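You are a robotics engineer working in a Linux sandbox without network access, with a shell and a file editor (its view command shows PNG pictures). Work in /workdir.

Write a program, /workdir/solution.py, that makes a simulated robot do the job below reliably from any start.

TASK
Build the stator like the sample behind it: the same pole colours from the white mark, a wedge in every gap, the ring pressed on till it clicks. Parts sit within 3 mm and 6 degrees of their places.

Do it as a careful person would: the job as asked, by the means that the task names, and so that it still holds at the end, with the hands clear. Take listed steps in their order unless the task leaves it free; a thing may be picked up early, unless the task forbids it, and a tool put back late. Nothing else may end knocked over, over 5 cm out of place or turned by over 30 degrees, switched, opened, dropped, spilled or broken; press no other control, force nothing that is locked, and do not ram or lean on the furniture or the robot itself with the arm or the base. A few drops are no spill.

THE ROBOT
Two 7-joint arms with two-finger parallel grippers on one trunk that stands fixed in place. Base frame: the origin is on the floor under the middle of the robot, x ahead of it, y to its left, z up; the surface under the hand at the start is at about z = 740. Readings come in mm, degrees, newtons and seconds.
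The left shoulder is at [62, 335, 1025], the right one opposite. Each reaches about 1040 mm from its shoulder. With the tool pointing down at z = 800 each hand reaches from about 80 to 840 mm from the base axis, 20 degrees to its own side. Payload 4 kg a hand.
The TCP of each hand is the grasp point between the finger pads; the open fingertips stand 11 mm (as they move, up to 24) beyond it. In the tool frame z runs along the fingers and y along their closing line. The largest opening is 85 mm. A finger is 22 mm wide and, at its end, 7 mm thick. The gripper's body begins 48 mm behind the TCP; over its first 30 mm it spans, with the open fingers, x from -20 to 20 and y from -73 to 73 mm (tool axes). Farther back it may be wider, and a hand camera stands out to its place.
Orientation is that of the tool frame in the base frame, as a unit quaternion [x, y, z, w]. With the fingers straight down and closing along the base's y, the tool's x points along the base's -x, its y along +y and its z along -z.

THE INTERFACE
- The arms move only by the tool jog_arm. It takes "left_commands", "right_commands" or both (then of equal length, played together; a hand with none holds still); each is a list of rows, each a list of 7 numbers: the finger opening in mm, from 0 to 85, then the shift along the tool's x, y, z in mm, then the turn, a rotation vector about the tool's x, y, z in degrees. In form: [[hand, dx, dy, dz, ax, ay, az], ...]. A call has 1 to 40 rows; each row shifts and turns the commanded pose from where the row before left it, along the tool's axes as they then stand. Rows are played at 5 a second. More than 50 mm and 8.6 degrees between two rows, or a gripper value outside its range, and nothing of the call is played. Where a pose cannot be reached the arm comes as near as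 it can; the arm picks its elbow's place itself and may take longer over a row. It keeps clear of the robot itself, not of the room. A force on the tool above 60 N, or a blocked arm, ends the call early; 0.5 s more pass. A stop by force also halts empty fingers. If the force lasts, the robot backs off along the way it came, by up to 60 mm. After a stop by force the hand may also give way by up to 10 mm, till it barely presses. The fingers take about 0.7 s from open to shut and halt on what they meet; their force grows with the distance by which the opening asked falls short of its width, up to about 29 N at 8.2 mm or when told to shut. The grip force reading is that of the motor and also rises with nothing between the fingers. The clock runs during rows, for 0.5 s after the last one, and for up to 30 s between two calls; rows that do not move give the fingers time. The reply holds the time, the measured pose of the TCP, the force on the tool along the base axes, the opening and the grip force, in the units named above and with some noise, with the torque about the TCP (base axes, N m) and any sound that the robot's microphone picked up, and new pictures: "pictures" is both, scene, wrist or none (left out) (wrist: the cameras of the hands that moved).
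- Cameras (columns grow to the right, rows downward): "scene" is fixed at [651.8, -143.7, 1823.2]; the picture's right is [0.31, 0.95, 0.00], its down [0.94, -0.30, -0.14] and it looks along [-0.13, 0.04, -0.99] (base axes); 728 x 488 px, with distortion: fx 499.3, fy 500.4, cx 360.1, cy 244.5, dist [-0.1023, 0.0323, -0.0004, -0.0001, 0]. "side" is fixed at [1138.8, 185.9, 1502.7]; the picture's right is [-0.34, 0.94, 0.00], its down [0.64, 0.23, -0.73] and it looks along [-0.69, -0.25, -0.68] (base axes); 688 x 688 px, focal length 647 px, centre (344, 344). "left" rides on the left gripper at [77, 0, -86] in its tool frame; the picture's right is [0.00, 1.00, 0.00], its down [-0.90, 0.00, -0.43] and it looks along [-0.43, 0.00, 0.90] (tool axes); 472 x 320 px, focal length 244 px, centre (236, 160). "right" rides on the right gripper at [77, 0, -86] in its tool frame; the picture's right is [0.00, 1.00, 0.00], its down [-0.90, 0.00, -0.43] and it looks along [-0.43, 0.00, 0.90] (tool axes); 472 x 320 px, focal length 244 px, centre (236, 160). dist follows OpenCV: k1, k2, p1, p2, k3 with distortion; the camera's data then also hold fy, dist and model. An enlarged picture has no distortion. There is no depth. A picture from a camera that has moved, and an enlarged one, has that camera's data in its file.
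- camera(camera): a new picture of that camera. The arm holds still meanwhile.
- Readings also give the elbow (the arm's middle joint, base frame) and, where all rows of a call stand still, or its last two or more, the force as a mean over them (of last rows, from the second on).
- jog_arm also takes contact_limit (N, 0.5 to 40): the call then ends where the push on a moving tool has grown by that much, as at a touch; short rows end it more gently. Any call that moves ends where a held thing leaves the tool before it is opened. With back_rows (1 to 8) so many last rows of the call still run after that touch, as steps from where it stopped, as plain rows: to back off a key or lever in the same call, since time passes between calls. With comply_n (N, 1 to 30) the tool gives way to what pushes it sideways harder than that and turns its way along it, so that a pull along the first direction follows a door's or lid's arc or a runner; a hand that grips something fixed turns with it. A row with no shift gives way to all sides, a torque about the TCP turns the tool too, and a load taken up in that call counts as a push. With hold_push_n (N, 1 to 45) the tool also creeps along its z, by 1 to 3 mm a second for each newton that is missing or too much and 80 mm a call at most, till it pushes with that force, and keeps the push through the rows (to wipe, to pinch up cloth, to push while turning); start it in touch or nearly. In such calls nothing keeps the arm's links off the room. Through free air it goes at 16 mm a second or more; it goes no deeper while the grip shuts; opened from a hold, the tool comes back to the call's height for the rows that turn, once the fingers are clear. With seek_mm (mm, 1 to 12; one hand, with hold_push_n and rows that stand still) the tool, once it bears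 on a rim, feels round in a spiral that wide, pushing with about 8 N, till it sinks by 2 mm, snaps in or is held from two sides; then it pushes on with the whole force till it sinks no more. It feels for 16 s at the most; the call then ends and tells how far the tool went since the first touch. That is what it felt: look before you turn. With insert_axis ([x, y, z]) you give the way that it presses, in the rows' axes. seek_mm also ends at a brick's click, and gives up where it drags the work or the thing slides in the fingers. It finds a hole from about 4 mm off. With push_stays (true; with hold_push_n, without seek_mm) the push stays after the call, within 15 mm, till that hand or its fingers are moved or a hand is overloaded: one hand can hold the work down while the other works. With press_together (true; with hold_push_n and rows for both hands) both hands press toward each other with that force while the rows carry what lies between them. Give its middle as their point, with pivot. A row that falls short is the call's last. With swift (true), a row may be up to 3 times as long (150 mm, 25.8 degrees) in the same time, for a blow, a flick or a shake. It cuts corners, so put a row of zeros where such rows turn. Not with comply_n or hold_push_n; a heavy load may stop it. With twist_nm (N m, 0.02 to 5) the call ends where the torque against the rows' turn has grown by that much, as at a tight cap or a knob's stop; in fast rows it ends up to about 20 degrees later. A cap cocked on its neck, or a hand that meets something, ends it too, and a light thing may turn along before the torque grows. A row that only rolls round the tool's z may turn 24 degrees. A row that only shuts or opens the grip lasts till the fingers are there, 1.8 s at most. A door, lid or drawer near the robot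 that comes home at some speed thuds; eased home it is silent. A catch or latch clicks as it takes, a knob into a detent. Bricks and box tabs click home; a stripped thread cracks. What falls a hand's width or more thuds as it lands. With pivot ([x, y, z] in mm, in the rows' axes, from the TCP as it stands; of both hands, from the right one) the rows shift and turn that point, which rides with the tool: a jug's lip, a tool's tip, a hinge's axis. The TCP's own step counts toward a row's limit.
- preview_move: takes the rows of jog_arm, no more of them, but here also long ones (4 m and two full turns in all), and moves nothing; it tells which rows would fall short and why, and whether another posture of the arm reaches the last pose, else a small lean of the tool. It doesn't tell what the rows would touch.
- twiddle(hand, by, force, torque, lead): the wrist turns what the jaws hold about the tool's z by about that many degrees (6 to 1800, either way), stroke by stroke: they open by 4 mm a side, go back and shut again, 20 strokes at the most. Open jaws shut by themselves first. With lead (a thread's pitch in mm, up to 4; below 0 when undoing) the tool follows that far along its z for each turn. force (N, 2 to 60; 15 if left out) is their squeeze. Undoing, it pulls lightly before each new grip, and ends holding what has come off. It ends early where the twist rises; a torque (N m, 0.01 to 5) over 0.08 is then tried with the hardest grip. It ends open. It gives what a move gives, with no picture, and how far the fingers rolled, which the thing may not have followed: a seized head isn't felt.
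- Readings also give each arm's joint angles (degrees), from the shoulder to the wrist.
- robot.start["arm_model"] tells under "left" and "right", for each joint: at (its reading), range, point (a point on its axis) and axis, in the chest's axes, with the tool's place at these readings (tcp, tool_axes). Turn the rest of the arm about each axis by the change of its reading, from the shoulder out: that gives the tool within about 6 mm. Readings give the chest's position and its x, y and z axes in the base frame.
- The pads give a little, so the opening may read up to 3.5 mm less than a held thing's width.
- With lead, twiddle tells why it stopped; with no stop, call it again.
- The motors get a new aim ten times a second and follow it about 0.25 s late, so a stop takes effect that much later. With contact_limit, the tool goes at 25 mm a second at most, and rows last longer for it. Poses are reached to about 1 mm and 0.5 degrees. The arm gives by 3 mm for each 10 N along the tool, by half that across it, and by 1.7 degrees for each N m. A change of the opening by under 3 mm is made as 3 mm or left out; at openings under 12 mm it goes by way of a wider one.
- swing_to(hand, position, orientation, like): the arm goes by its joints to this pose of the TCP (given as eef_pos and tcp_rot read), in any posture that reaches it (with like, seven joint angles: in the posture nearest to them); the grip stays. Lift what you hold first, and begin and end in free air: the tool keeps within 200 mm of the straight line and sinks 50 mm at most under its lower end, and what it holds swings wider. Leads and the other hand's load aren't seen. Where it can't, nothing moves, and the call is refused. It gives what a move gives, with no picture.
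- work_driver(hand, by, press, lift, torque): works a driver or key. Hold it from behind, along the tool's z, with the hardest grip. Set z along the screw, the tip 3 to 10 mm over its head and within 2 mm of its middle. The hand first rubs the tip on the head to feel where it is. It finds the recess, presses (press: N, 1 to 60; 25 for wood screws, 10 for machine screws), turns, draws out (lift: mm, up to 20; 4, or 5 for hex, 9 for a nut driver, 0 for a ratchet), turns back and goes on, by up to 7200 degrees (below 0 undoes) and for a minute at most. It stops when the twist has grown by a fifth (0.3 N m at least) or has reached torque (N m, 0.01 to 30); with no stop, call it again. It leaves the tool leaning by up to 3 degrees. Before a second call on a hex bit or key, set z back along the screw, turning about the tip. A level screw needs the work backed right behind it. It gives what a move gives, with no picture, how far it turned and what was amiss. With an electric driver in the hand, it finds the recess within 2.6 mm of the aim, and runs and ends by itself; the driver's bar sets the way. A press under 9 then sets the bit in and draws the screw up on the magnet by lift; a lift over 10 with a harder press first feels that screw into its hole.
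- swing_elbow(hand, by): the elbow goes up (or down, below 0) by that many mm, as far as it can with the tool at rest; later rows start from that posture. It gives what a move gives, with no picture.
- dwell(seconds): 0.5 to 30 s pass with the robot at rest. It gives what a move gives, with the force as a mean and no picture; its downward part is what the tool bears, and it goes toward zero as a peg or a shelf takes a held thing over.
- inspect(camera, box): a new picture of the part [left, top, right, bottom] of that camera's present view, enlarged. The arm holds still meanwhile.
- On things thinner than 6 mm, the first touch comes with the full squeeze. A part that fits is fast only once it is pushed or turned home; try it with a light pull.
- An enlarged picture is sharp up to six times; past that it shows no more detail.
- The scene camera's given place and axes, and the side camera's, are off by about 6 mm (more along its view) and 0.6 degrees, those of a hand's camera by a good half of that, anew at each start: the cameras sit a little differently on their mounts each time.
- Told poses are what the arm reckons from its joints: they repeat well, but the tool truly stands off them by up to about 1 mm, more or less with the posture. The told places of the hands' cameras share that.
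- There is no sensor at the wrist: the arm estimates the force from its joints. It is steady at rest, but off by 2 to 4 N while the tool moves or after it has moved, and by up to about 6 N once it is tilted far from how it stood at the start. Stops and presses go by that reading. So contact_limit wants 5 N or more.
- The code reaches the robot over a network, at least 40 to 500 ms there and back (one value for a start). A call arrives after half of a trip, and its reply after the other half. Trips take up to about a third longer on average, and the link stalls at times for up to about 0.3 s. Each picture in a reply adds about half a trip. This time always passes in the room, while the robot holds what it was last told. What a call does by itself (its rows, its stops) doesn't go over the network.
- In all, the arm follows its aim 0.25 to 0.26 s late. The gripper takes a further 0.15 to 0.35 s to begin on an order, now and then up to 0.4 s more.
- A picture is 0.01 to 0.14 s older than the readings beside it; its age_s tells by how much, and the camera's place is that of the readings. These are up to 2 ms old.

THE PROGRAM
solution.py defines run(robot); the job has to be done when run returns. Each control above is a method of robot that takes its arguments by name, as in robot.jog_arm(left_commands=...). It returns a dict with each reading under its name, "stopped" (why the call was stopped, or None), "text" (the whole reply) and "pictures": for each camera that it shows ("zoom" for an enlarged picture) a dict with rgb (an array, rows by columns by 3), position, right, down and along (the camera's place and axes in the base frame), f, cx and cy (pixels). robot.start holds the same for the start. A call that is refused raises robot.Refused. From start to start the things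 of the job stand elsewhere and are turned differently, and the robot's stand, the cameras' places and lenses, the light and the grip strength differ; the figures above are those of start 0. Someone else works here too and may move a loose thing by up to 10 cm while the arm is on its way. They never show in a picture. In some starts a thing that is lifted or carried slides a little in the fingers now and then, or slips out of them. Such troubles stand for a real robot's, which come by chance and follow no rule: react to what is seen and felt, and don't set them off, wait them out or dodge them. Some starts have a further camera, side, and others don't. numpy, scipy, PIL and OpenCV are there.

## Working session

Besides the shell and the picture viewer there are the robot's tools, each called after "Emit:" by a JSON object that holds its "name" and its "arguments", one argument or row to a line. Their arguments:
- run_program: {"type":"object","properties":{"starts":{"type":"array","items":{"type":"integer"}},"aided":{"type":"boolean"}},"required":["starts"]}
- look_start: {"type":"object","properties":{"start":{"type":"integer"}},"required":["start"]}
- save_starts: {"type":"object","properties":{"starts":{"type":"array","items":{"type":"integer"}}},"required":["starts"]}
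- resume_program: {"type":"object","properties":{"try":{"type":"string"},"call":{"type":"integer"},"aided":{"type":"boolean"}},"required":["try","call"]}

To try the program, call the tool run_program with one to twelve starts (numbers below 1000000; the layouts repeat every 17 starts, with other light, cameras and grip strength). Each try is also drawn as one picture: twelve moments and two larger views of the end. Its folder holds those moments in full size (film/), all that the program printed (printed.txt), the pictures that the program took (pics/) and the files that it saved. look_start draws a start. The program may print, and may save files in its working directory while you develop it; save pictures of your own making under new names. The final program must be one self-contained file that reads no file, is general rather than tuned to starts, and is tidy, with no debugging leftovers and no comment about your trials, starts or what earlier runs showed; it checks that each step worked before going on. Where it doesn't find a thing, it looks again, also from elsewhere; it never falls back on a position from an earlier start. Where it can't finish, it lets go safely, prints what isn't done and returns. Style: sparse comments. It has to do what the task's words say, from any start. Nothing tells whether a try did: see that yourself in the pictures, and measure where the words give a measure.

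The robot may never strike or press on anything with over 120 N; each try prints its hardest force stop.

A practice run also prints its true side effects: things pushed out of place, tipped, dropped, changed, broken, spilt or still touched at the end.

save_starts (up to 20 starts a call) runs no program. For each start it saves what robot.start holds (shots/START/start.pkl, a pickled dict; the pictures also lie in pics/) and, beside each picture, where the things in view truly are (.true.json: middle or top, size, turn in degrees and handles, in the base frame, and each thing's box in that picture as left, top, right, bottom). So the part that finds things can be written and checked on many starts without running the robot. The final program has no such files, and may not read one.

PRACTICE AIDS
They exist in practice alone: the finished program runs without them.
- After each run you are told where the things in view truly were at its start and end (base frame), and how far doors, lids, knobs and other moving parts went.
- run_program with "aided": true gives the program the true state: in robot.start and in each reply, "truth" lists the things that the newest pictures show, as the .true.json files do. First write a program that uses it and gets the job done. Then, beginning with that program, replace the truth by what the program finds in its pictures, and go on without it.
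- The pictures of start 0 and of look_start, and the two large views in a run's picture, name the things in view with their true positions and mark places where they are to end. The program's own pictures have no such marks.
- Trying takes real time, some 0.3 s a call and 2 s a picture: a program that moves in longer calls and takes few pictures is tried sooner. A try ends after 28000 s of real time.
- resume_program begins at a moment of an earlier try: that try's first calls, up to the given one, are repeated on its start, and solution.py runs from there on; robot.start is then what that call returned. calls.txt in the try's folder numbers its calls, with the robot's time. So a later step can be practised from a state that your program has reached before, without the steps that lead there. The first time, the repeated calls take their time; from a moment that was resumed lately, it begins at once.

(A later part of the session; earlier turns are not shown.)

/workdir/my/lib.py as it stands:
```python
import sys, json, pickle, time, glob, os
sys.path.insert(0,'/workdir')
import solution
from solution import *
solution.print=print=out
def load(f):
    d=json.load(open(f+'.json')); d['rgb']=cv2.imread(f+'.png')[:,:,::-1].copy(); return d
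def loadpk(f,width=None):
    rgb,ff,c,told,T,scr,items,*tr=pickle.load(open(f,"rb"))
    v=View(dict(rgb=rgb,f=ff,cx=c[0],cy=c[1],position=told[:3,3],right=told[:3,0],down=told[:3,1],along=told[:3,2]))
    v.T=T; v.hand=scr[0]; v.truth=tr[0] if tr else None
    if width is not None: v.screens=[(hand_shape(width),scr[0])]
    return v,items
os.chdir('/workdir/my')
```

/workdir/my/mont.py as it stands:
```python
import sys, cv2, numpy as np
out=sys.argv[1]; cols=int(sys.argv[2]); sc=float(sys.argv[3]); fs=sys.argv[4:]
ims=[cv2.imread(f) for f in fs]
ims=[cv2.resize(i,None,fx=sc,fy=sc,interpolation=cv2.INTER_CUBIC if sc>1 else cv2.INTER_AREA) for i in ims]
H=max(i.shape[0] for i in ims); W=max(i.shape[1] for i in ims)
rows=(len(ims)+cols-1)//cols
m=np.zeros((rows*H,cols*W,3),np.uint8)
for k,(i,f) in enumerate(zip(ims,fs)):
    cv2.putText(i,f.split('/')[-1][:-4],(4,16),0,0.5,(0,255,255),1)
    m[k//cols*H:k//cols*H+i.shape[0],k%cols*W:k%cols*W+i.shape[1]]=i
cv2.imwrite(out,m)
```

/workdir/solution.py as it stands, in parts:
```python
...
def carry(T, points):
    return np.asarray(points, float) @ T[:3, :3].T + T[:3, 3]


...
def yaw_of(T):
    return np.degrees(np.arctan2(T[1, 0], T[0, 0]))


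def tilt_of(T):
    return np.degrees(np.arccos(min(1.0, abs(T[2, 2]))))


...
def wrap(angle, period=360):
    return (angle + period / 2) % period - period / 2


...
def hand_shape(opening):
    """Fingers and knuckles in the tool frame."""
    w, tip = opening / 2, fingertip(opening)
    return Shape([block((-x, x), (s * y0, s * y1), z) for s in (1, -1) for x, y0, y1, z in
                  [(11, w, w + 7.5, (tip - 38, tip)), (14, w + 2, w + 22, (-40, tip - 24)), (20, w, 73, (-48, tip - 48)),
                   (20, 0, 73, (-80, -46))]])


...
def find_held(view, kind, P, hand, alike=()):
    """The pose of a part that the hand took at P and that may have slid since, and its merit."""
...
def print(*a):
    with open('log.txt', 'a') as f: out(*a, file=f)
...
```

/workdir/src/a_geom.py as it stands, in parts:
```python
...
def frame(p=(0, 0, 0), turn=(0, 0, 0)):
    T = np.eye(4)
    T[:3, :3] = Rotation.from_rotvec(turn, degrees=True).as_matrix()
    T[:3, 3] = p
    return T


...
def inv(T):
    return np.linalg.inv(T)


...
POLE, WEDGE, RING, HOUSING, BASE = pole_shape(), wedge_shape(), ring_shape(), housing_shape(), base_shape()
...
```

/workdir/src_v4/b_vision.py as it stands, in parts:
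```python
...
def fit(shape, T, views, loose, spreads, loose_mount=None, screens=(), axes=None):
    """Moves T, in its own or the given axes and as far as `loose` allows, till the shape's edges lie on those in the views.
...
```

```bash
cd /workdir/runs; for r in 028_start87 028_start97; do echo == $r; grep -n -A400 -m1 '^ring to' $r/log.txt | grep -E 'held|measure|predicted|in hand|locate|TROUBLE|-> .*(held|inhand)|plan' | cut -c1-220 | head -70; done
```

```text
== 028_start87
237-  locate ring [679.84, -287.04, 741.47, 0.02, 0.02, 96.24] 0.68 ERR [0.8, -0.0, 1.0] -180 tilt 0
239-  plan right 0.0 w 22.0 tilt 0 0 twist -110 49 goal [555. -20. 801.] 0
244-TROUBLE xxx D [(34.7, []), (47.1, [])]
251-  locate ring [559.65, -79.32, 785.81, 29.35, -29.57, 101.16] 0.77 ERR [-1.9, 0.8, -2.3] 180 tilt 37
254-  locate ring [561.57, -82.06, 789.58, 25.17, -28.88, 100.43] 0.64 ERR [-0.3, -1.5, 1.7] 179 tilt 37
257-  locate ring [560.57, -78.75, 788.98, 29.26, -30.28, 100.46] 0.88 ERR [-1.1, 1.2, 0.7] 179 tilt 37
259-  plan right 1.7 w 22.0 tilt 21 16 twist -95 72 goal [555. -20. 801.] 0
264-TROUBLE xxx D [(34.7, []), (47.1, [])]
272-  locate ring [578.98, -92.54, 785.03, 31.15, -18.75, 107.7] 0.69 ERR [-0.8, 6.3, -1.5] 178 tilt 35
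275-  locate ring [576.54, -93.25, 781.3, 31.54, -18.19, 108.97] 0.68 ERR [-3.2, 6.0, -5.2] 179 tilt 35
277-  plan left 1.9 w 22.0 tilt 7 24 twist -14 -81 goal [555. -20. 801.] 0
281-TROUBLE the left arm stopped on its way [(36.3, []), (47.1, [])]
289-  locate ring [583.74, -92.0, 788.55, 35.86, -25.73, 115.12] 0.76 ERR [-2.8, 3.9, 1.2] 178 tilt 35
292-  locate ring [582.03, -89.52, 782.71, 31.57, -19.51, 118.23] 0.63 ERR [-4.5, 7.9, -3.8] 179 tilt 35
295-  locate ring [583.64, -91.33, 787.96, 34.11, -26.42, 116.64] 0.85 ERR [-3.1, 4.9, 0.9] -180 tilt 35
297-  plan right 1.6 w 22.0 tilt 20 16 twist -80 72 goal [555. -20. 801.] 0
302-TROUBLE xxx D [(36.3, []), (47.1, [])]
309-  locate ring [576.76, -62.96, 794.35, 35.85, -23.04, 118.73] 0.81 ERR [-1.6, 1.1, -3.8] -180 tilt 33
312-  locate ring [578.24, -64.73, 795.14, 38.54, -25.5, 115.67] 0.74 ERR [-0.1, -1.5, -3.5] 178 tilt 33
314-  plan left 2.7 w 22.0 tilt 7 32 twist -5 -96 goal [555. -20. 801.] 0
318-  predicted ERR [-0.5, -6.4, 1.1] 179 tilt 6 890.7
319-    held [(0.65, 0.9, 0.8)]
320-  measure [0.78, -0.48, -0.04, -0.15, -0.34, 0.65] 0.65 H [-0.26, -0.01, -0.2, -0.01, -0.0, 0.03] 0.96 22.1 [-1.  1.  0.] ERR [-0.1, -5.7, 1.0] 180 tilt 6
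321-      -> 77 held
326-  predicted ERR [0.8, -6.1, 1.2] -180 tilt 6 901.1
327-    held [(0.65, 0.5, 0.9)]
328-  measure [0.5, 0.14, 0.14, 0.77, 0.34, 0.26] 0.65 H [-0.33, 0.33, -0.09, -0.0, -0.0, 0.03] 0.95 22.1 [-1.1  3.1  0.2] ERR [0.9, -5.5, 1.3] -179 tilt 6
329-      -> 78 held
334-  predicted ERR [1.3, -5.0, 0.6] -179 tilt 6 911.0
335-    held [(0.68, 0.6, 0.6)]
336-  measure [0.54, 0.07, 0.29, 0.48, 0.27, 0.14] 0.68 H [-0.42, 0.23, -0.32, -0.01, -0.0, 0.01] 0.95 22.1 [-0.8  1.7  0.3] ERR [1.3, -4.4, 0.9] -179 tilt 6
337-      -> 79 held
342-  predicted ERR [0.4, -4.4, 0.7] -179 tilt 6 921.0
343-    held [(0.75, 0.9, 1.0)]
344-  measure [0.67, -0.31, 0.59, 0.05, 1.02, 0.14] 0.75 H [-0.32, 0.16, -0.25, -0.0, -0.0, 0.0] 0.96 22.1 [-2.3  0.2  1. ] ERR [0.7, -3.4, 1.3] -179 tilt 6
345-      -> 80 held
350-  predicted ERR [1.3, -3.0, 1.3] -179 tilt 5 931.8
351-    held [(0.77, 0.8, 1.1)]
352-  measure [0.57, 0.43, 0.3, 0.35, 1.06, -0.25] 0.77 H [-0.39, -0.15, -0.08, -0.0, -0.0, 0.03] 0.95 22.1 [-1.3  2.2 -0.1] ERR [1.0, -2.1, 1.6] -179 tilt 5
353-      -> 81 held
358-TROUBLE the ring does not go in [(22.1, []), (85.1, [])]
360-    held [(0.85, 0.7, 2.1)]
361-  in hand [0.43, 0.29, -0.5, -0.15, 1.98, -0.65] 0.85 22.1 ERR [-1.0, 2.8, -1.5] -179 tilt 35
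362-      -> 82 inhand
369-  locate ring [576.53, -65.5, 793.18, 33.48, -18.8, 118.09] 0.8 ERR [-3.9, 3.9, -3.6] 180 tilt 32
372-  locate ring [576.02, -66.97, 788.65, 33.78, -18.55, 119.01] 0.67 ERR [-4.4, 2.5, -8.2] -179 tilt 32
374-  plan right 1.3 w 22.0 tilt 16 16 twist -88 72 goal [555. -20. 801.] 0
377-TROUBLE the ring is no longer where it was seen [(36.1, []), (36.3, [])]
384-  locate ring [575.99, -66.29, 791.64, 30.39, -21.49, 120.85] 0.81 ERR [-4.7, 3.1, -4.6] -176 tilt 32
387-  locate ring [580.21, -67.64, 794.91, 40.32, -24.07, 114.71] 0.71 ERR [-0.0, 0.6, -3.1] 178 tilt 32
389-  plan left 2.9 w 22.0 tilt 7 32 twist -6 -96 goal [555. -20. 801.] 0
393-  predicted ERR [0.6, -5.4, 2.1] 179 tilt 7 1055.1
394-    held [(0.69, 0.3, 0.6)]
395-  measure [0.01, -0.32, 0.1, -0.51, -0.12, 0.27] 0.69 H [-0.22, 0.22, -0.04, -0.0, -0.0, 0.01] 0.98 22.1 [-1.8  2.9  0.7] ERR [0.8, -5.5, 2.2] 179 tilt 7
396-      -> 91 held
401-  predicted ERR [0.6, -5.4, 1.5] -180 tilt 7 1067.0
402-    held [(0.69, 0.5, 0.4)]
403-  measure [0.35, -0.16, -0.35, 0.22, 0.22, 0.24] 0.69 H [-0.38, 0.3, -0.23, -0.01, -0.0, -0.0] 0.97 22.1 [-1.3  1.9  0.5] ERR [0.8, -5.0, 1.1] -180 tilt 7
404-      -> 92 held
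409-  predicted ERR [1.2, -5.0, 3.3] 180 tilt 6 1078.0
410-    held [(0.64, 0.4, 0.6)]
411-  measure [0.14, -0.05, -0.41, -0.41, -0.37, -0.06] 0.64 H [-0.34, 0.27, -0.19, -0.01, -0.0, 0.0] 0.99 22.1 [0.1 2.6 0. ] ERR [1.2, -5.0, 2.9] 180 tilt 6
412-      -> 93 held
417-  predicted ERR [1.2, -5.2, 1.0] -180 tilt 7 1088.8
418-    held [(0.68, 0.5, 0.5)]
419-  measure [-0.26, 0.4, 0.17, 0.26, 0.32, -0.19] 0.68 H [-0.37, 0.43, -0.09, -0.0, -0.0, 0.01] 0.96 22.1 [-2.8  1.4  0.4] ERR [0.9, -5.4, 1.1] 180 tilt 7
420-      -> 94 held
425-  predicted ERR [1.2, -5.3, 1.6] -180 tilt 7 1099.4
426-    held [(0.75, 0.7, 0.9)]
427-  measure [0.51, 0.24, 0.47, 0.54, 0.77, 0.04] 0.75 H [-0.62, 0.29, -0.09, -0.0, 0.0, 0.02] 0.98 22.1 [-2.3  2.   1.1] ERR [1.1, -4.6, 2.0] -180 tilt 7
== 028_start97
317-  locate ring [699.82, -206.27, 741.18, 0.03, 0.01, 111.15] 0.72 ERR [0.8, -0.3, 0.7] -180 tilt 0
319-  plan right 0.0 w 22.0 tilt 0 0 twist -102 49 goal [555. -20. 801.] 0
324-TROUBLE xxx D [(37.2, []), (47.3, [])]
331-  locate ring [597.63, -92.83, 784.42, 35.82, -16.08, 103.61] 0.89 ERR [-2.8, 1.2, -1.6] -179 tilt 35
334-  locate ring [597.77, -92.6, 785.76, 36.43, -16.12, 103.33] 0.92 ERR [-2.6, 1.4, -0.4] -180 tilt 35
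336-  plan right 1.6 w 22.0 tilt 19 16 twist -101 72 goal [555. -20. 801.] 0
341-TROUBLE xxx D [(37.2, []), (47.3, [])]
348-  locate ring [561.05, -24.57, 813.67, 5.42, -3.25, 106.35] 0.8 ERR [-0.4, 0.1, 4.1] -178 tilt 7
351-  locate ring [560.25, -24.35, 809.71, 8.24, -0.55, 104.87] 0.91 ERR [-0.3, 0.4, 0.1] -179 tilt 7
353-  plan left 0.1 w 22.0 tilt 7 0 twist -28 -45 goal [554. -19. 801.] 0
358-TROUBLE xxx D [(47.3, []), (47.3, [])]
365-  locate ring [581.26, -63.43, 793.03, 38.2, -14.55, 98.53] 0.75 ERR [-3.0, -4.0, -5.6] 177 tilt 32
368-  locate ring [583.34, -64.42, 794.25, 40.66, -15.7, 98.82] 0.71 ERR [-0.9, -5.2, -4.7] 178 tilt 32
370-  plan right 2.0 w 22.0 tilt 23 16 twist -105 72 goal [555. -20. 801.] 0
374-  predicted ERR [0.1, 5.9, 1.5] -179 tilt 6 906.2
375-    held [(0.72, 1.9, 0.7)]
376-  measure [1.91, -0.06, -0.13, -0.58, 0.28, 0.08] 0.72 H [-0.29, -0.41, 0.2, -0.01, -0.0, 0.01] 0.82 22.1 [-1.7 -1.5 -2.1] ERR [0.2, 3.9, 1.4] -179 tilt 6
377-      -> 90 held
382-  predicted ERR [0.3, 4.3, 1.4] -180 tilt 6 916.3
383-    held [(0.7, 0.4, 0.7)]
384-  measure [0.4, -0.14, -0.16, 0.09, 0.71, 0.06] 0.7 H [-0.25, -0.27, -0.08, -0.0, -0.0, 0.01] 0.85 22.1 [-1.8 -1.4 -1.2] ERR [0.1, 3.7, 1.3] -180 tilt 6
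385-      -> 91 held
390-  predicted ERR [-0.4, 3.4, 0.1] -179 tilt 5 925.8
391-    held [(0.73, 0.7, 0.7)]
392-  measure [-0.21, -0.3, 0.64, -0.29, 0.61, 0.12] 0.73 H [-0.04, -0.37, -0.03, -0.01, -0.0, 0.03] 0.82 22.1 [-1.6 -0.9 -1.9] ERR [-0.6, 3.5, 0.8] -179 tilt 5
393-      -> 92 held
398-  predicted ERR [0.2, 3.9, 0.5] -180 tilt 6 935.6
399-    held [(0.74, 1.2, 0.8)]
400-  measure [-0.43, -0.42, 1.03, -0.51, 0.61, 0.25] 0.74 H [-0.11, -0.36, -0.16, -0.0, -0.0, 0.01] 0.87 22.1 [ 0.2 -1.9 -0.8] ERR [-0.1, 4.2, 1.5] -180 tilt 6
401-      -> 93 held
406-  predicted ERR [0.5, 3.9, 0.6] -179 tilt 6 945.3
407-    held [(0.7, 0.8, 0.6)]
408-  measure [-0.28, -0.05, 0.7, 0.27, 0.44, 0.26] 0.7 H [-0.2, -0.5, 0.02, -0.0, -0.0, 0.03] 0.85 22.1 [-1.4 -2.2 -2.1] ERR [0.3, 4.1, 1.3] -179 tilt 6
409-      -> 94 held
414-TROUBLE the ring does not go in [(47.3, []), (22.1, [])]
416-    held [(0.73, 0.4, 0.1)]
417-  in hand [0.24, 0.06, 0.36, 0.09, 0.03, 0.06] 0.73 22.1 ERR [-2.0, -3.3, -2.8] 179 tilt 33
418-      -> 95 inhand
426-  locate ring [581.77, -60.14, 787.96, 35.18, -9.03, 99.32] 0.78 ERR [-3.4, 0.5, -10.5] 180 tilt 32
429-  locate ring [582.16, -62.8, 795.47, 39.42, -16.14, 99.34] 0.73 ERR [-3.1, -3.5, -3.3] -179 tilt 32
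431-  plan left 4.3 w 22.0 tilt 10 40 twist -31 -109 goal [554. -19. 801.] 0
435-  predicted ERR [0.4, -4.0, 1.2] -180 tilt 5 1063.8
436-    held [(0.76, 0.8, 1.9)]
437-  measure [0.63, 0.42, -0.15, 0.61, 1.77, -0.1] 0.76 H [-0.07, 0.1, -0.48, -0.01, -0.01, 0.0] 0.92 22.1 [ 1.9  2.5 -2.5] ERR [0.2, -2.9, 1.1] 180 tilt 5
438-      -> 100 held
443-  predicted ERR [-0.1, -2.9, -0.3] 180 tilt 5 1073.4
444-    held [(0.71, 2.1, 1.0)]
445-  measure [0.66, 0.27, 1.94, -0.34, 0.91, -0.38] 0.71 H [-0.05, 0.41, -0.31, -0.0, -0.0, -0.04] 0.9 22.1 [ 0.   1.8 -1.5] ERR [-0.4, -2.0, 1.7] 179 tilt 5
446-      -> 101 held
451-  predicted ERR [-0.8, -2.1, 1.5] 179 tilt 4 1083.2
452-    held [(0.84, 0.5, 2.1)]
453-  measure [0.48, 0.06, -0.19, -0.21, 2.07, 0.4] 0.84 H [-0.05, 0.24, -0.34, -0.01, -0.0, -0.04] 0.88 22.1 [ 0.3  1.  -0.8] ERR [-1.0, -1.0, 1.3] 180 tilt 4
454-      -> 102 held
```

```bash
cd /workdir/my; python mont.py m1.jpg 2 0.6 ../runs/028_start87/d077_held.jpg ../runs/028_start97/d090_held.jpg ../runs/028_start87/d075_*.jpg ../runs/028_start87/d076_*.jpg; ls ../runs/028_start87/d07[3-7]*
```

```text
../runs/028_start87/d073_seated.jpg
../runs/028_start87/d073_seated.pkl
../runs/028_start87/d074_ring.jpg
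../runs/028_start87/d074_ring.pkl
../runs/028_start87/d075_ring.jpg
../runs/028_start87/d075_ring.pkl
../runs/028_start87/d076_hover.jpg
../runs/028_start87/d076_hover.pkl
../runs/028_start87/d077_held.jpg
../runs/028_start87/d077_held.pkl
```

View /workdir/my/m1.jpg

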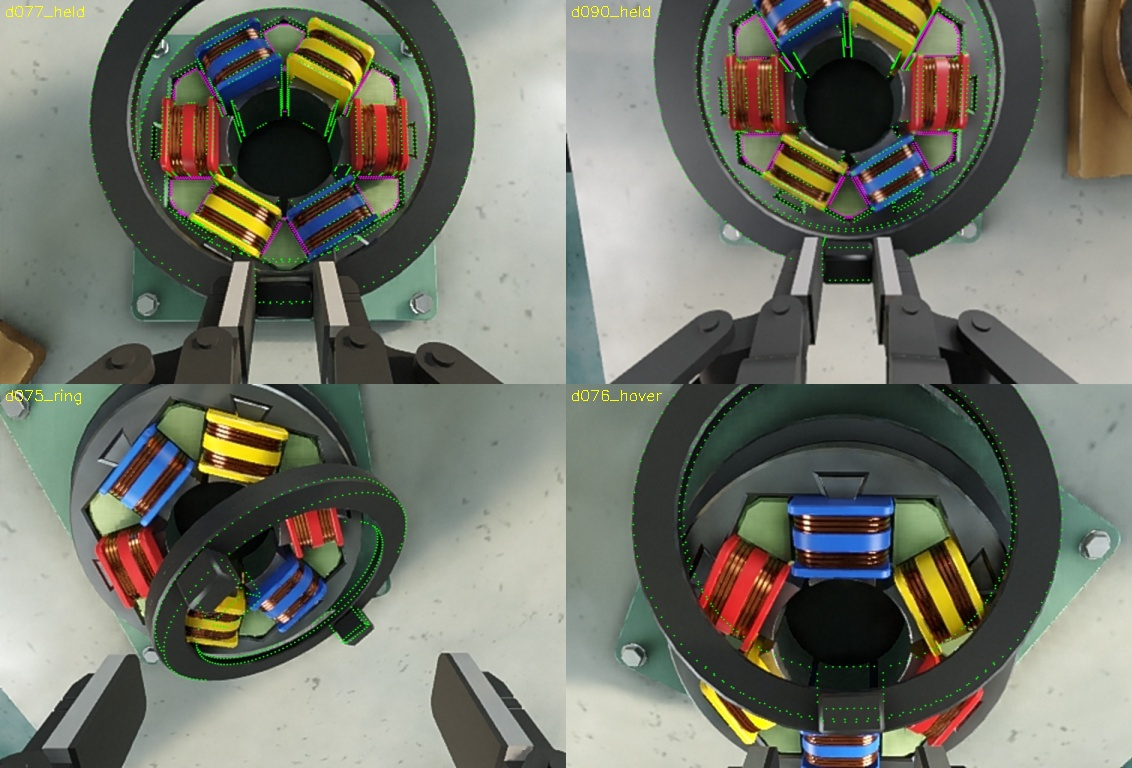

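```bash
cd /workdir/my; cat > t26.py <<'EOF'
from lib import *
import solution
solution.print=lambda *a:None
def ringheld():
    for f in sorted(glob.glob('../runs/02[2-8]_*/d*_held.pkl')+glob.glob('../runs/02[2-8]_*/d*_inhand.pkl')):
        d=pickle.load(open(f,'rb'))
        if len(d)>7 and d[7] and d[7]['load'] and d[7]['load'][0]=='ring': yield f
if __name__=='__main__':
  for f in ringheld():
    v,items=loadpk(f); w=v.truth['width']; v.screens=[(hand_shape(w),v.hand)]
    t=[t for t in v.truth['truth'] if 'ring' in t['name']]
    if not t: continue
    t=t[0]; P=v.hand@v.truth['load'][1]
    t0=time.time()
    T,m=find_held(v,'ring',P,v.hand)
    print(f[8:-4].ljust(26),round(m,2),(carry(T,(0,0,15.5))-t['centre']).round(1),round(wrap(yaw_of(T)-t['yaw'],180)),round(tilt_of(T),1),t['tilt'],round(time.time()-t0,1))
EOF
export OMP_NUM_THREADS=1; time python t26.py | tee o0.txt
```

```text
022_start0/d058_held       0.91 [-0.2  0.4  0.5] 0 0.6 0 0.1
022_start1/d065_held       0.95 [-0.2 -0.5  0.7] 0 0.1 1 0.1
022_start11/d068_held      0.7 [-1.  -0.6  2. ] 1 1.3 0 0.1
022_start13/d058_held      0.92 [0.5 0.9 0.7] 0 0.9 0 0.1
022_start16/d079_held      0.97 [-0.3 -0.2  2.2] 0 0.8 0 0.1
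022_start17/d058_held      0.96 [-0.3 -1.   0.4] 1 1.0 0 0.1
022_start2/d072_held       0.92 [ 0.6 -0.2  2. ] 0 0.9 0 0.1
022_start4/d069_held       0.96 [-0.8 -0.6  0.6] -1 0.6 0 0.1
022_start6/d063_held       0.7 [ 0.7 -0.1  0.1] 0 0.4 0 0.1
022_start7/d072_held       0.95 [ 0.7 -0.8  1.5] 0 0.5 0 0.1
024_start37/d080_held      0.79 [-0.   0.7  2.9] 0 0.9 0 0.1
024_start39/d062_held      0.91 [0.1 1.  5. ] -1 0.8 3 0.1
024_start42/d072_held      0.96 [-0.8  1.1  0.1] 0 0.5 0 0.1
024_start43/d069_held      0.93 [-0.6 -0.6  1.3] 0 0.9 0 0.1
024_start44/d060_held      0.97 [-0.7  0.3 -0.5] 0 0.7 0 0.1
024_start46/d074_held      0.67 [ 0.4 -0.1  4.6] -1 0.1 4 0.1
024_start48/d072_held      0.96 [ 0.4 -0.5  1.1] 0 0.5 0 0.1
024_start49/d077_held      0.62 [ 0.6  1.  -0.7] 0 1.1 0 0.1
024_start53/d060_held      0.95 [ 0.9 -0.4  0.7] 0 0.9 0 0.1
024_start56/d063_held      0.78 [0.2 0.6 0.4] 1 0.6 0 0.1
025_start51/d197_held      0.85 [-0.2 -0.4  0.2] 0 0.6 0 0.1
025_start55/d125_inhand    0.69 [-0.4 -0.5  5.5] 0 0.1 4 0.1
025_start55/d128_held      0.76 [ 0.9 -0.1  0.4] 0 0.8 0 0.1
025_start59/d130_held      0.96 [ 1.5 -0.9  2. ] -1 0.7 0 0.1
025_start63/d157_inhand    0.81 [ 0.4 -0.2 -0.2] 1 1.3 1 0.1
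025_start63/d160_held      0.88 [ 0.1 -0.4  0.3] 1 0.2 0 0.1
025_start67/d139_held      0.93 [-0.   0.3  0.4] 0 0.6 0 0.1
027_start68/d110_held      0.86 [-0.3  0.3  0.3] 0 0.1 0 0.1
027_start70/d080_held      0.93 [ 0.4 -0.2  1.3] 0 0.3 0 0.1
027_start71/d097_held      0.96 [ 0.1 -0.   0.5] 0 0.6 0 0.1
027_start75/d115_held      0.86 [-0.5 -0.1 -0.3] 1 0.6 0 0.1
027_start78/d097_inhand    0.93 [0.  0.5 0.8] -1 0.6 0 0.1
027_start78/d100_held      0.98 [-0.3  0.9  1.2] 0 0.6 0 0.1
027_start81/d132_held      0.93 [1.8 0.6 0.8] 0 1.2 0 0.1
027_start83/d139_held      0.91 [ 1.2 -0.9  2. ] 0 0.4 1 0.1
028_start85/d067_held      0.7 [0.9 0.4 8.9] -1 0.2 9 0.1
028_start87/d077_held      0.65 [-0.1 -5.7  1. ] 0 0.2 6 0.1
028_start87/d078_held      0.65 [ 0.9 -5.5  1.3] 1 0.8 6 0.1
028_start87/d079_held      0.68 [ 1.3 -4.4  0.9] 1 0.7 6 0.1
028_start87/d080_held      0.75 [ 0.7 -3.4  1.3] 1 0.8 6 0.1
028_start87/d081_held      0.77 [ 1.  -2.1  1.6] 1 1.3 5 0.1
028_start87/d082_inhand    0.85 [ 1.6 -1.9 -0.6] 1 36.5 35 0.1
028_start87/d091_held      0.69 [ 0.8 -5.5  2.2] -1 0.5 7 0.1
028_start87/d092_held      0.69 [ 0.8 -5.   1.1] 0 0.4 7 0.1
028_start87/d093_held      0.64 [ 1.2 -5.   2.9] 0 0.5 6 0.1
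028_start87/d094_held      0.68 [ 0.9 -5.4  1.1] 0 0.5 7 0.1
028_start87/d095_held      0.75 [ 1.1 -4.6  2. ] 0 1.1 7 0.1
028_start87/d096_inhand    0.64 [ 2.7 -3.3  0.5] 0 38.6 35 0.1
028_start87/d107_held      0.78 [0.1 0.8 0.5] -1 2.1 3 0.3
028_start87/d108_held      0.84 [ 0.7 -0.1  0.7] -1 1.0 1 0.1
028_start89/d077_held      0.96 [-0.4  0.3  1.4] 0 0.4 1 0.1
028_start91/d071_held      0.91 [-0.7  1.1  1.3] 0 0.3 2 0.1
028_start93/d068_held      0.91 [ 0.2 -0.1  1.3] 1 1.0 1 0.1
028_start95/d070_held      0.93 [ 1.  -0.4 -0.1] 0 0.5 1 0.1
028_start97/d090_held      0.72 [0.2 3.9 1.4] 1 0.4 6 0.1
028_start97/d091_held      0.7 [0.1 3.7 1.3] 0 1.0 6 0.1
028_start97/d092_held      0.73 [-0.6  3.5  0.8] 1 0.5 5 0.1
028_start97/d093_held      0.74 [-0.1  4.2  1.5] 0 0.8 6 0.1
028_start97/d094_held      0.7 [0.3 4.1 1.3] 1 0.4 6 0.1
028_start97/d095_inhand    0.73 [ 1.1 -4.8 -1.6] -1 38.0 33 0.1
028_start97/d100_held      0.76 [ 0.2 -2.9  1.1] 0 1.9 5 0.1
028_start97/d101_held      0.71 [-0.4 -2.   1.7] -1 0.7 5 0.1
028_start97/d102_held      0.84 [-1.  -1.   1.3] 0 1.9 4 0.1
028_start99/d092_held      0.81 [ 0.3 -1.3  0.9] 0 1.1 2 0.1
real	0m13.360s
user	0m8.474s
sys	0m0.643s
```

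```bash
cd /workdir/my; cat > t27.py <<'EOF'
from t26 import *
for f in list(ringheld()):
    v,items=loadpk(f); w=v.truth['width']; v.screens=[(hand_shape(w),v.hand)]
    t=[t for t in v.truth['truth'] if 'ring' in t['name']]
    if not t: continue
    t=t[0]; P=v.hand@v.truth['load'][1]
    T0,m=find_held(v,'ring',P,v.hand)
    if m>0.92 and t['tilt']<2: continue
    res=[]
    for a in (-10,-7.5,-5,-2.5,0,2.5,5,7.5,10):
        axes=v.hand.copy(); axes[:3,3]=carry(T0,(0,0,8))
        T=axes@frame(turn=(0,a,0))@inv(axes)@T0
        T,s,_=fit(RING,T,[v],[4,4,4,2,0.1,2],[5,3,2,1.2],axes=axes)
        T,s,_=fit(RING,T,[v],[2,2,2,1,0.5,1],[1.2,0.8,0.5,0.35],axes=axes)
        res.append((s,a,T))
    s,a,T=max(res,key=first)
    print(f[8:-4].ljust(24),round(m,2),(carry(T0,(0,0,15.5))-t['centre']).round(1),t['tilt'],'|',a,(carry(T,(0,0,15.5))-t['centre']).round(1),round(tilt_of(T),1),' '.join('%.2f'%r[0] for r in res))
EOF
export OMP_NUM_THREADS=1; time python t27.py
```

```text
022_start0/d058_held     0.91 [-0.2  0.4  0.5] 0 | -2.5 [-0.3  0.8  3.3] 2.0 0.65 0.60 0.55 0.92 0.91 0.87 0.68 0.69 0.65
022_start11/d068_held    0.7 [-1.  -0.6  2. ] 0 | -5 [-1.2  2.7  2. ] 3.8 0.48 0.52 0.77 0.59 0.69 0.74 0.68 0.42 0.39
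022_start6/d063_held     0.7 [ 0.7 -0.1  0.1] 0 | -5 [0.8 3.  0.1] 4.8 0.51 0.52 0.73 0.63 0.71 0.72 0.65 0.51 0.34
024_start37/d080_held    0.79 [-0.   0.7  2.9] 0 | 0 [-0.2 -0.1  3.3] 1.0 0.73 0.72 0.89 0.86 0.93 0.87 0.82 0.78 0.78
024_start39/d062_held    0.91 [0.1 1.  5. ] 3 | 0 [0.  1.1 5.1] 0.9 0.71 0.78 0.76 0.79 0.94 0.83 0.73 0.69 0.80
024_start46/d074_held    0.67 [ 0.4 -0.1  4.6] 4 | 2.5 [ 0.7 -3.2  2.4] 2.5 0.64 0.72 0.61 0.78 0.78 0.81 0.62 0.60 0.60
024_start49/d077_held    0.62 [ 0.6  1.  -0.7] 0 | 0 [ 0.4  0.2 -0.7] 1.5 0.61 0.74 0.77 0.82 0.88 0.82 0.75 0.73 0.69
024_start56/d063_held    0.78 [0.2 0.6 0.4] 0 | -2.5 [0.  1.  3.2] 1.9 0.69 0.71 0.68 0.83 0.77 0.79 0.61 0.67 0.65
025_start51/d197_held    0.85 [-0.2 -0.4  0.2] 0 | 2.5 [-0.2 -0.6 -1.5] 2.0 0.69 0.63 0.63 0.88 0.86 0.90 0.62 0.65 0.63
025_start55/d125_inhand  0.69 [-0.4 -0.5  5.5] 4 | 2.5 [-2.3 -0.5  3.1] 2.5 0.69 0.73 0.76 0.80 0.78 0.80 0.79 0.72 0.68
025_start55/d128_held    0.76 [ 0.9 -0.1  0.4] 0 | 2.5 [0.7 1.3 0.7] 3.0 0.62 0.59 0.72 0.71 0.77 0.77 0.59 0.61 0.51
025_start63/d157_inhand  0.81 [ 0.4 -0.2 -0.2] 1 | 0 [ 0.4 -0.2 -0.2] 1.3 0.59 0.58 0.55 0.75 0.83 0.81 0.70 0.63 0.56
025_start63/d160_held    0.88 [ 0.1 -0.4  0.3] 0 | 2.5 [ 0.  -0.1 -2.3] 2.5 0.67 0.60 0.63 0.93 0.89 0.93 0.71 0.71 0.63
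027_start68/d110_held    0.86 [-0.3  0.3  0.3] 0 | 0 [-0.3  0.4  0.1] 0.2 0.66 0.66 0.57 0.77 0.85 0.77 0.65 0.71 0.61
027_start75/d115_held    0.86 [-0.5 -0.1 -0.3] 0 | 2.5 [-0.7 -2.2 -0.1] 2.8 0.56 0.55 0.54 0.82 0.84 0.89 0.65 0.52 0.34
027_start83/d139_held    0.91 [ 1.2 -0.9  2. ] 1 | 0 [ 1.2 -0.9  2. ] 0.5 0.57 0.60 0.76 0.81 0.92 0.89 0.69 0.76 0.50
028_start85/d067_held    0.7 [0.9 0.4 8.9] 9 | 5 [0.2 1.  7.1] 5.2 0.57 0.62 0.77 0.62 0.67 0.75 0.85 0.64 0.74
028_start87/d077_held    0.65 [-0.1 -5.7  1. ] 6 | 5 [ 0.1 -1.2  1. ] 4.7 0.56 0.56 0.57 0.63 0.75 0.81 0.91 0.70 0.62
028_start87/d078_held    0.65 [ 0.9 -5.5  1.3] 6 | 5 [ 0.8 -1.4  1.2] 5.3 0.54 0.58 0.60 0.65 0.72 0.83 0.90 0.85 0.62
028_start87/d079_held    0.68 [ 1.3 -4.4  0.9] 6 | 5 [ 1.2 -0.4  0.6] 5.3 0.55 0.60 0.59 0.64 0.73 0.82 0.93 0.90 0.68
028_start87/d080_held    0.75 [ 0.7 -3.4  1.3] 6 | 5 [0.5 0.  0.8] 5.9 0.56 0.55 0.61 0.65 0.78 0.88 0.95 0.94 0.79
028_start87/d081_held    0.77 [ 1.  -2.1  1.6] 5 | 5 [0.8 0.8 0.9] 6.1 0.56 0.57 0.63 0.71 0.78 0.88 0.94 0.89 0.73
028_start87/d082_inhand  0.85 [ 1.6 -1.9 -0.6] 35 | 2.5 [ 0.9 -0.7  0.2] 34.1 0.53 0.60 0.73 0.80 0.84 0.85 0.83 0.68 0.69
028_start87/d091_held    0.69 [ 0.8 -5.5  2.2] 7 | 5 [ 1.1 -2.2  1.5] 5.0 0.50 0.58 0.61 0.65 0.69 0.76 0.78 0.68 0.69
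028_start87/d092_held    0.69 [ 0.8 -5.   1.1] 7 | 7.5 [ 0.9 -0.1  0.2] 7.7 0.51 0.57 0.57 0.64 0.71 0.78 0.91 0.95 0.65
028_start87/d093_held    0.64 [ 1.2 -5.   2.9] 6 | 5 [ 0.7 -1.2  1.3] 4.7 0.54 0.59 0.60 0.64 0.68 0.81 0.85 0.73 0.64
028_start87/d094_held    0.68 [ 0.9 -5.4  1.1] 7 | 5 [ 1.  -1.6  0.9] 5.3 0.52 0.58 0.62 0.62 0.71 0.80 0.89 0.80 0.60
028_start87/d095_held    0.75 [ 1.1 -4.6  2. ] 7 | 7.5 [ 1.2 -0.1  1.2] 8.3 0.51 0.58 0.65 0.67 0.73 0.80 0.86 0.86 0.64
028_start87/d096_inhand  0.64 [ 2.7 -3.3  0.5] 35 | 2.5 [ 1.  -1.7 -0.1] 36.1 0.55 0.54 0.62 0.69 0.75 0.85 0.85 0.74 0.67
028_start87/d107_held    0.78 [0.1 0.8 0.5] 3 | 2.5 [ 0.1 -0.3  0.7] 4.5 0.58 0.58 0.70 0.73 0.82 0.85 0.84 0.63 0.62
028_start87/d108_held    0.84 [ 0.7 -0.1  0.7] 1 | 0 [ 0.7 -0.2  0.7] 1.0 0.57 0.54 0.69 0.72 0.84 0.79 0.76 0.59 0.56
028_start91/d071_held    0.91 [-0.7  1.1  1.3] 2 | -2.5 [-0.3  0.7  1.4] 2.7 0.83 0.71 0.85 0.94 0.93 0.89 0.83 0.70 0.80
028_start93/d068_held    0.91 [ 0.2 -0.1  1.3] 1 | 2.5 [ 0.2 -2.1  1.4] 3.0 0.63 0.62 0.62 0.84 0.93 0.93 0.75 0.49 0.50
028_start97/d090_held    0.72 [0.2 3.9 1.4] 6 | 5 [ 0.2 -0.2  1.2] 5.3 0.63 0.64 0.71 0.71 0.75 0.82 0.95 0.93 0.86
028_start97/d091_held    0.7 [0.1 3.7 1.3] 6 | 5 [ 0.3 -0.3  1.1] 6.1 0.59 0.66 0.71 0.78 0.83 0.83 0.94 0.91 0.56
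028_start97/d092_held    0.73 [-0.6  3.5  0.8] 5 | 5 [-0.4 -0.6  0.7] 5.5 0.53 0.67 0.71 0.79 0.81 0.83 0.94 0.91 0.81
028_start97/d093_held    0.74 [-0.1  4.2  1.5] 6 | 5 [0.  0.1 1.4] 5.8 0.62 0.66 0.71 0.82 0.82 0.82 0.96 0.92 0.52
028_start97/d094_held    0.7 [0.3 4.1 1.3] 6 | 5 [ 0.5 -0.1  1.3] 5.5 0.52 0.64 0.70 0.81 0.80 0.83 0.94 0.92 0.47
028_start97/d095_inhand  0.73 [ 1.1 -4.8 -1.6] 33 | 5 [ 0.8 -1.5  0.5] 33.5 0.68 0.67 0.76 0.80 0.80 0.84 0.87 0.86 0.82
028_start97/d100_held    0.76 [ 0.2 -2.9  1.1] 5 | 2.5 [-0.   0.3  1. ] 4.5 0.47 0.56 0.58 0.62 0.77 0.91 0.73 0.67 0.65
028_start97/d101_held    0.71 [-0.4 -2.   1.7] 5 | 2.5 [-0.3 -0.2  1.8] 3.3 0.46 0.53 0.58 0.60 0.75 0.89 0.74 0.75 0.68
028_start97/d102_held    0.84 [-1.  -1.   1.3] 4 | 2.5 [-0.8  1.   0.9] 4.4 0.52 0.58 0.59 0.75 0.92 0.96 0.78 0.72 0.67
028_start99/d092_held    0.81 [ 0.3 -1.3  0.9] 2 | 0 [ 0.3 -1.3  0.9] 1.2 0.57 0.53 0.61 0.78 0.84 0.75 0.65 0.61 0.45
real	1m2.734s
user	1m0.688s
sys	0m0.323s
```

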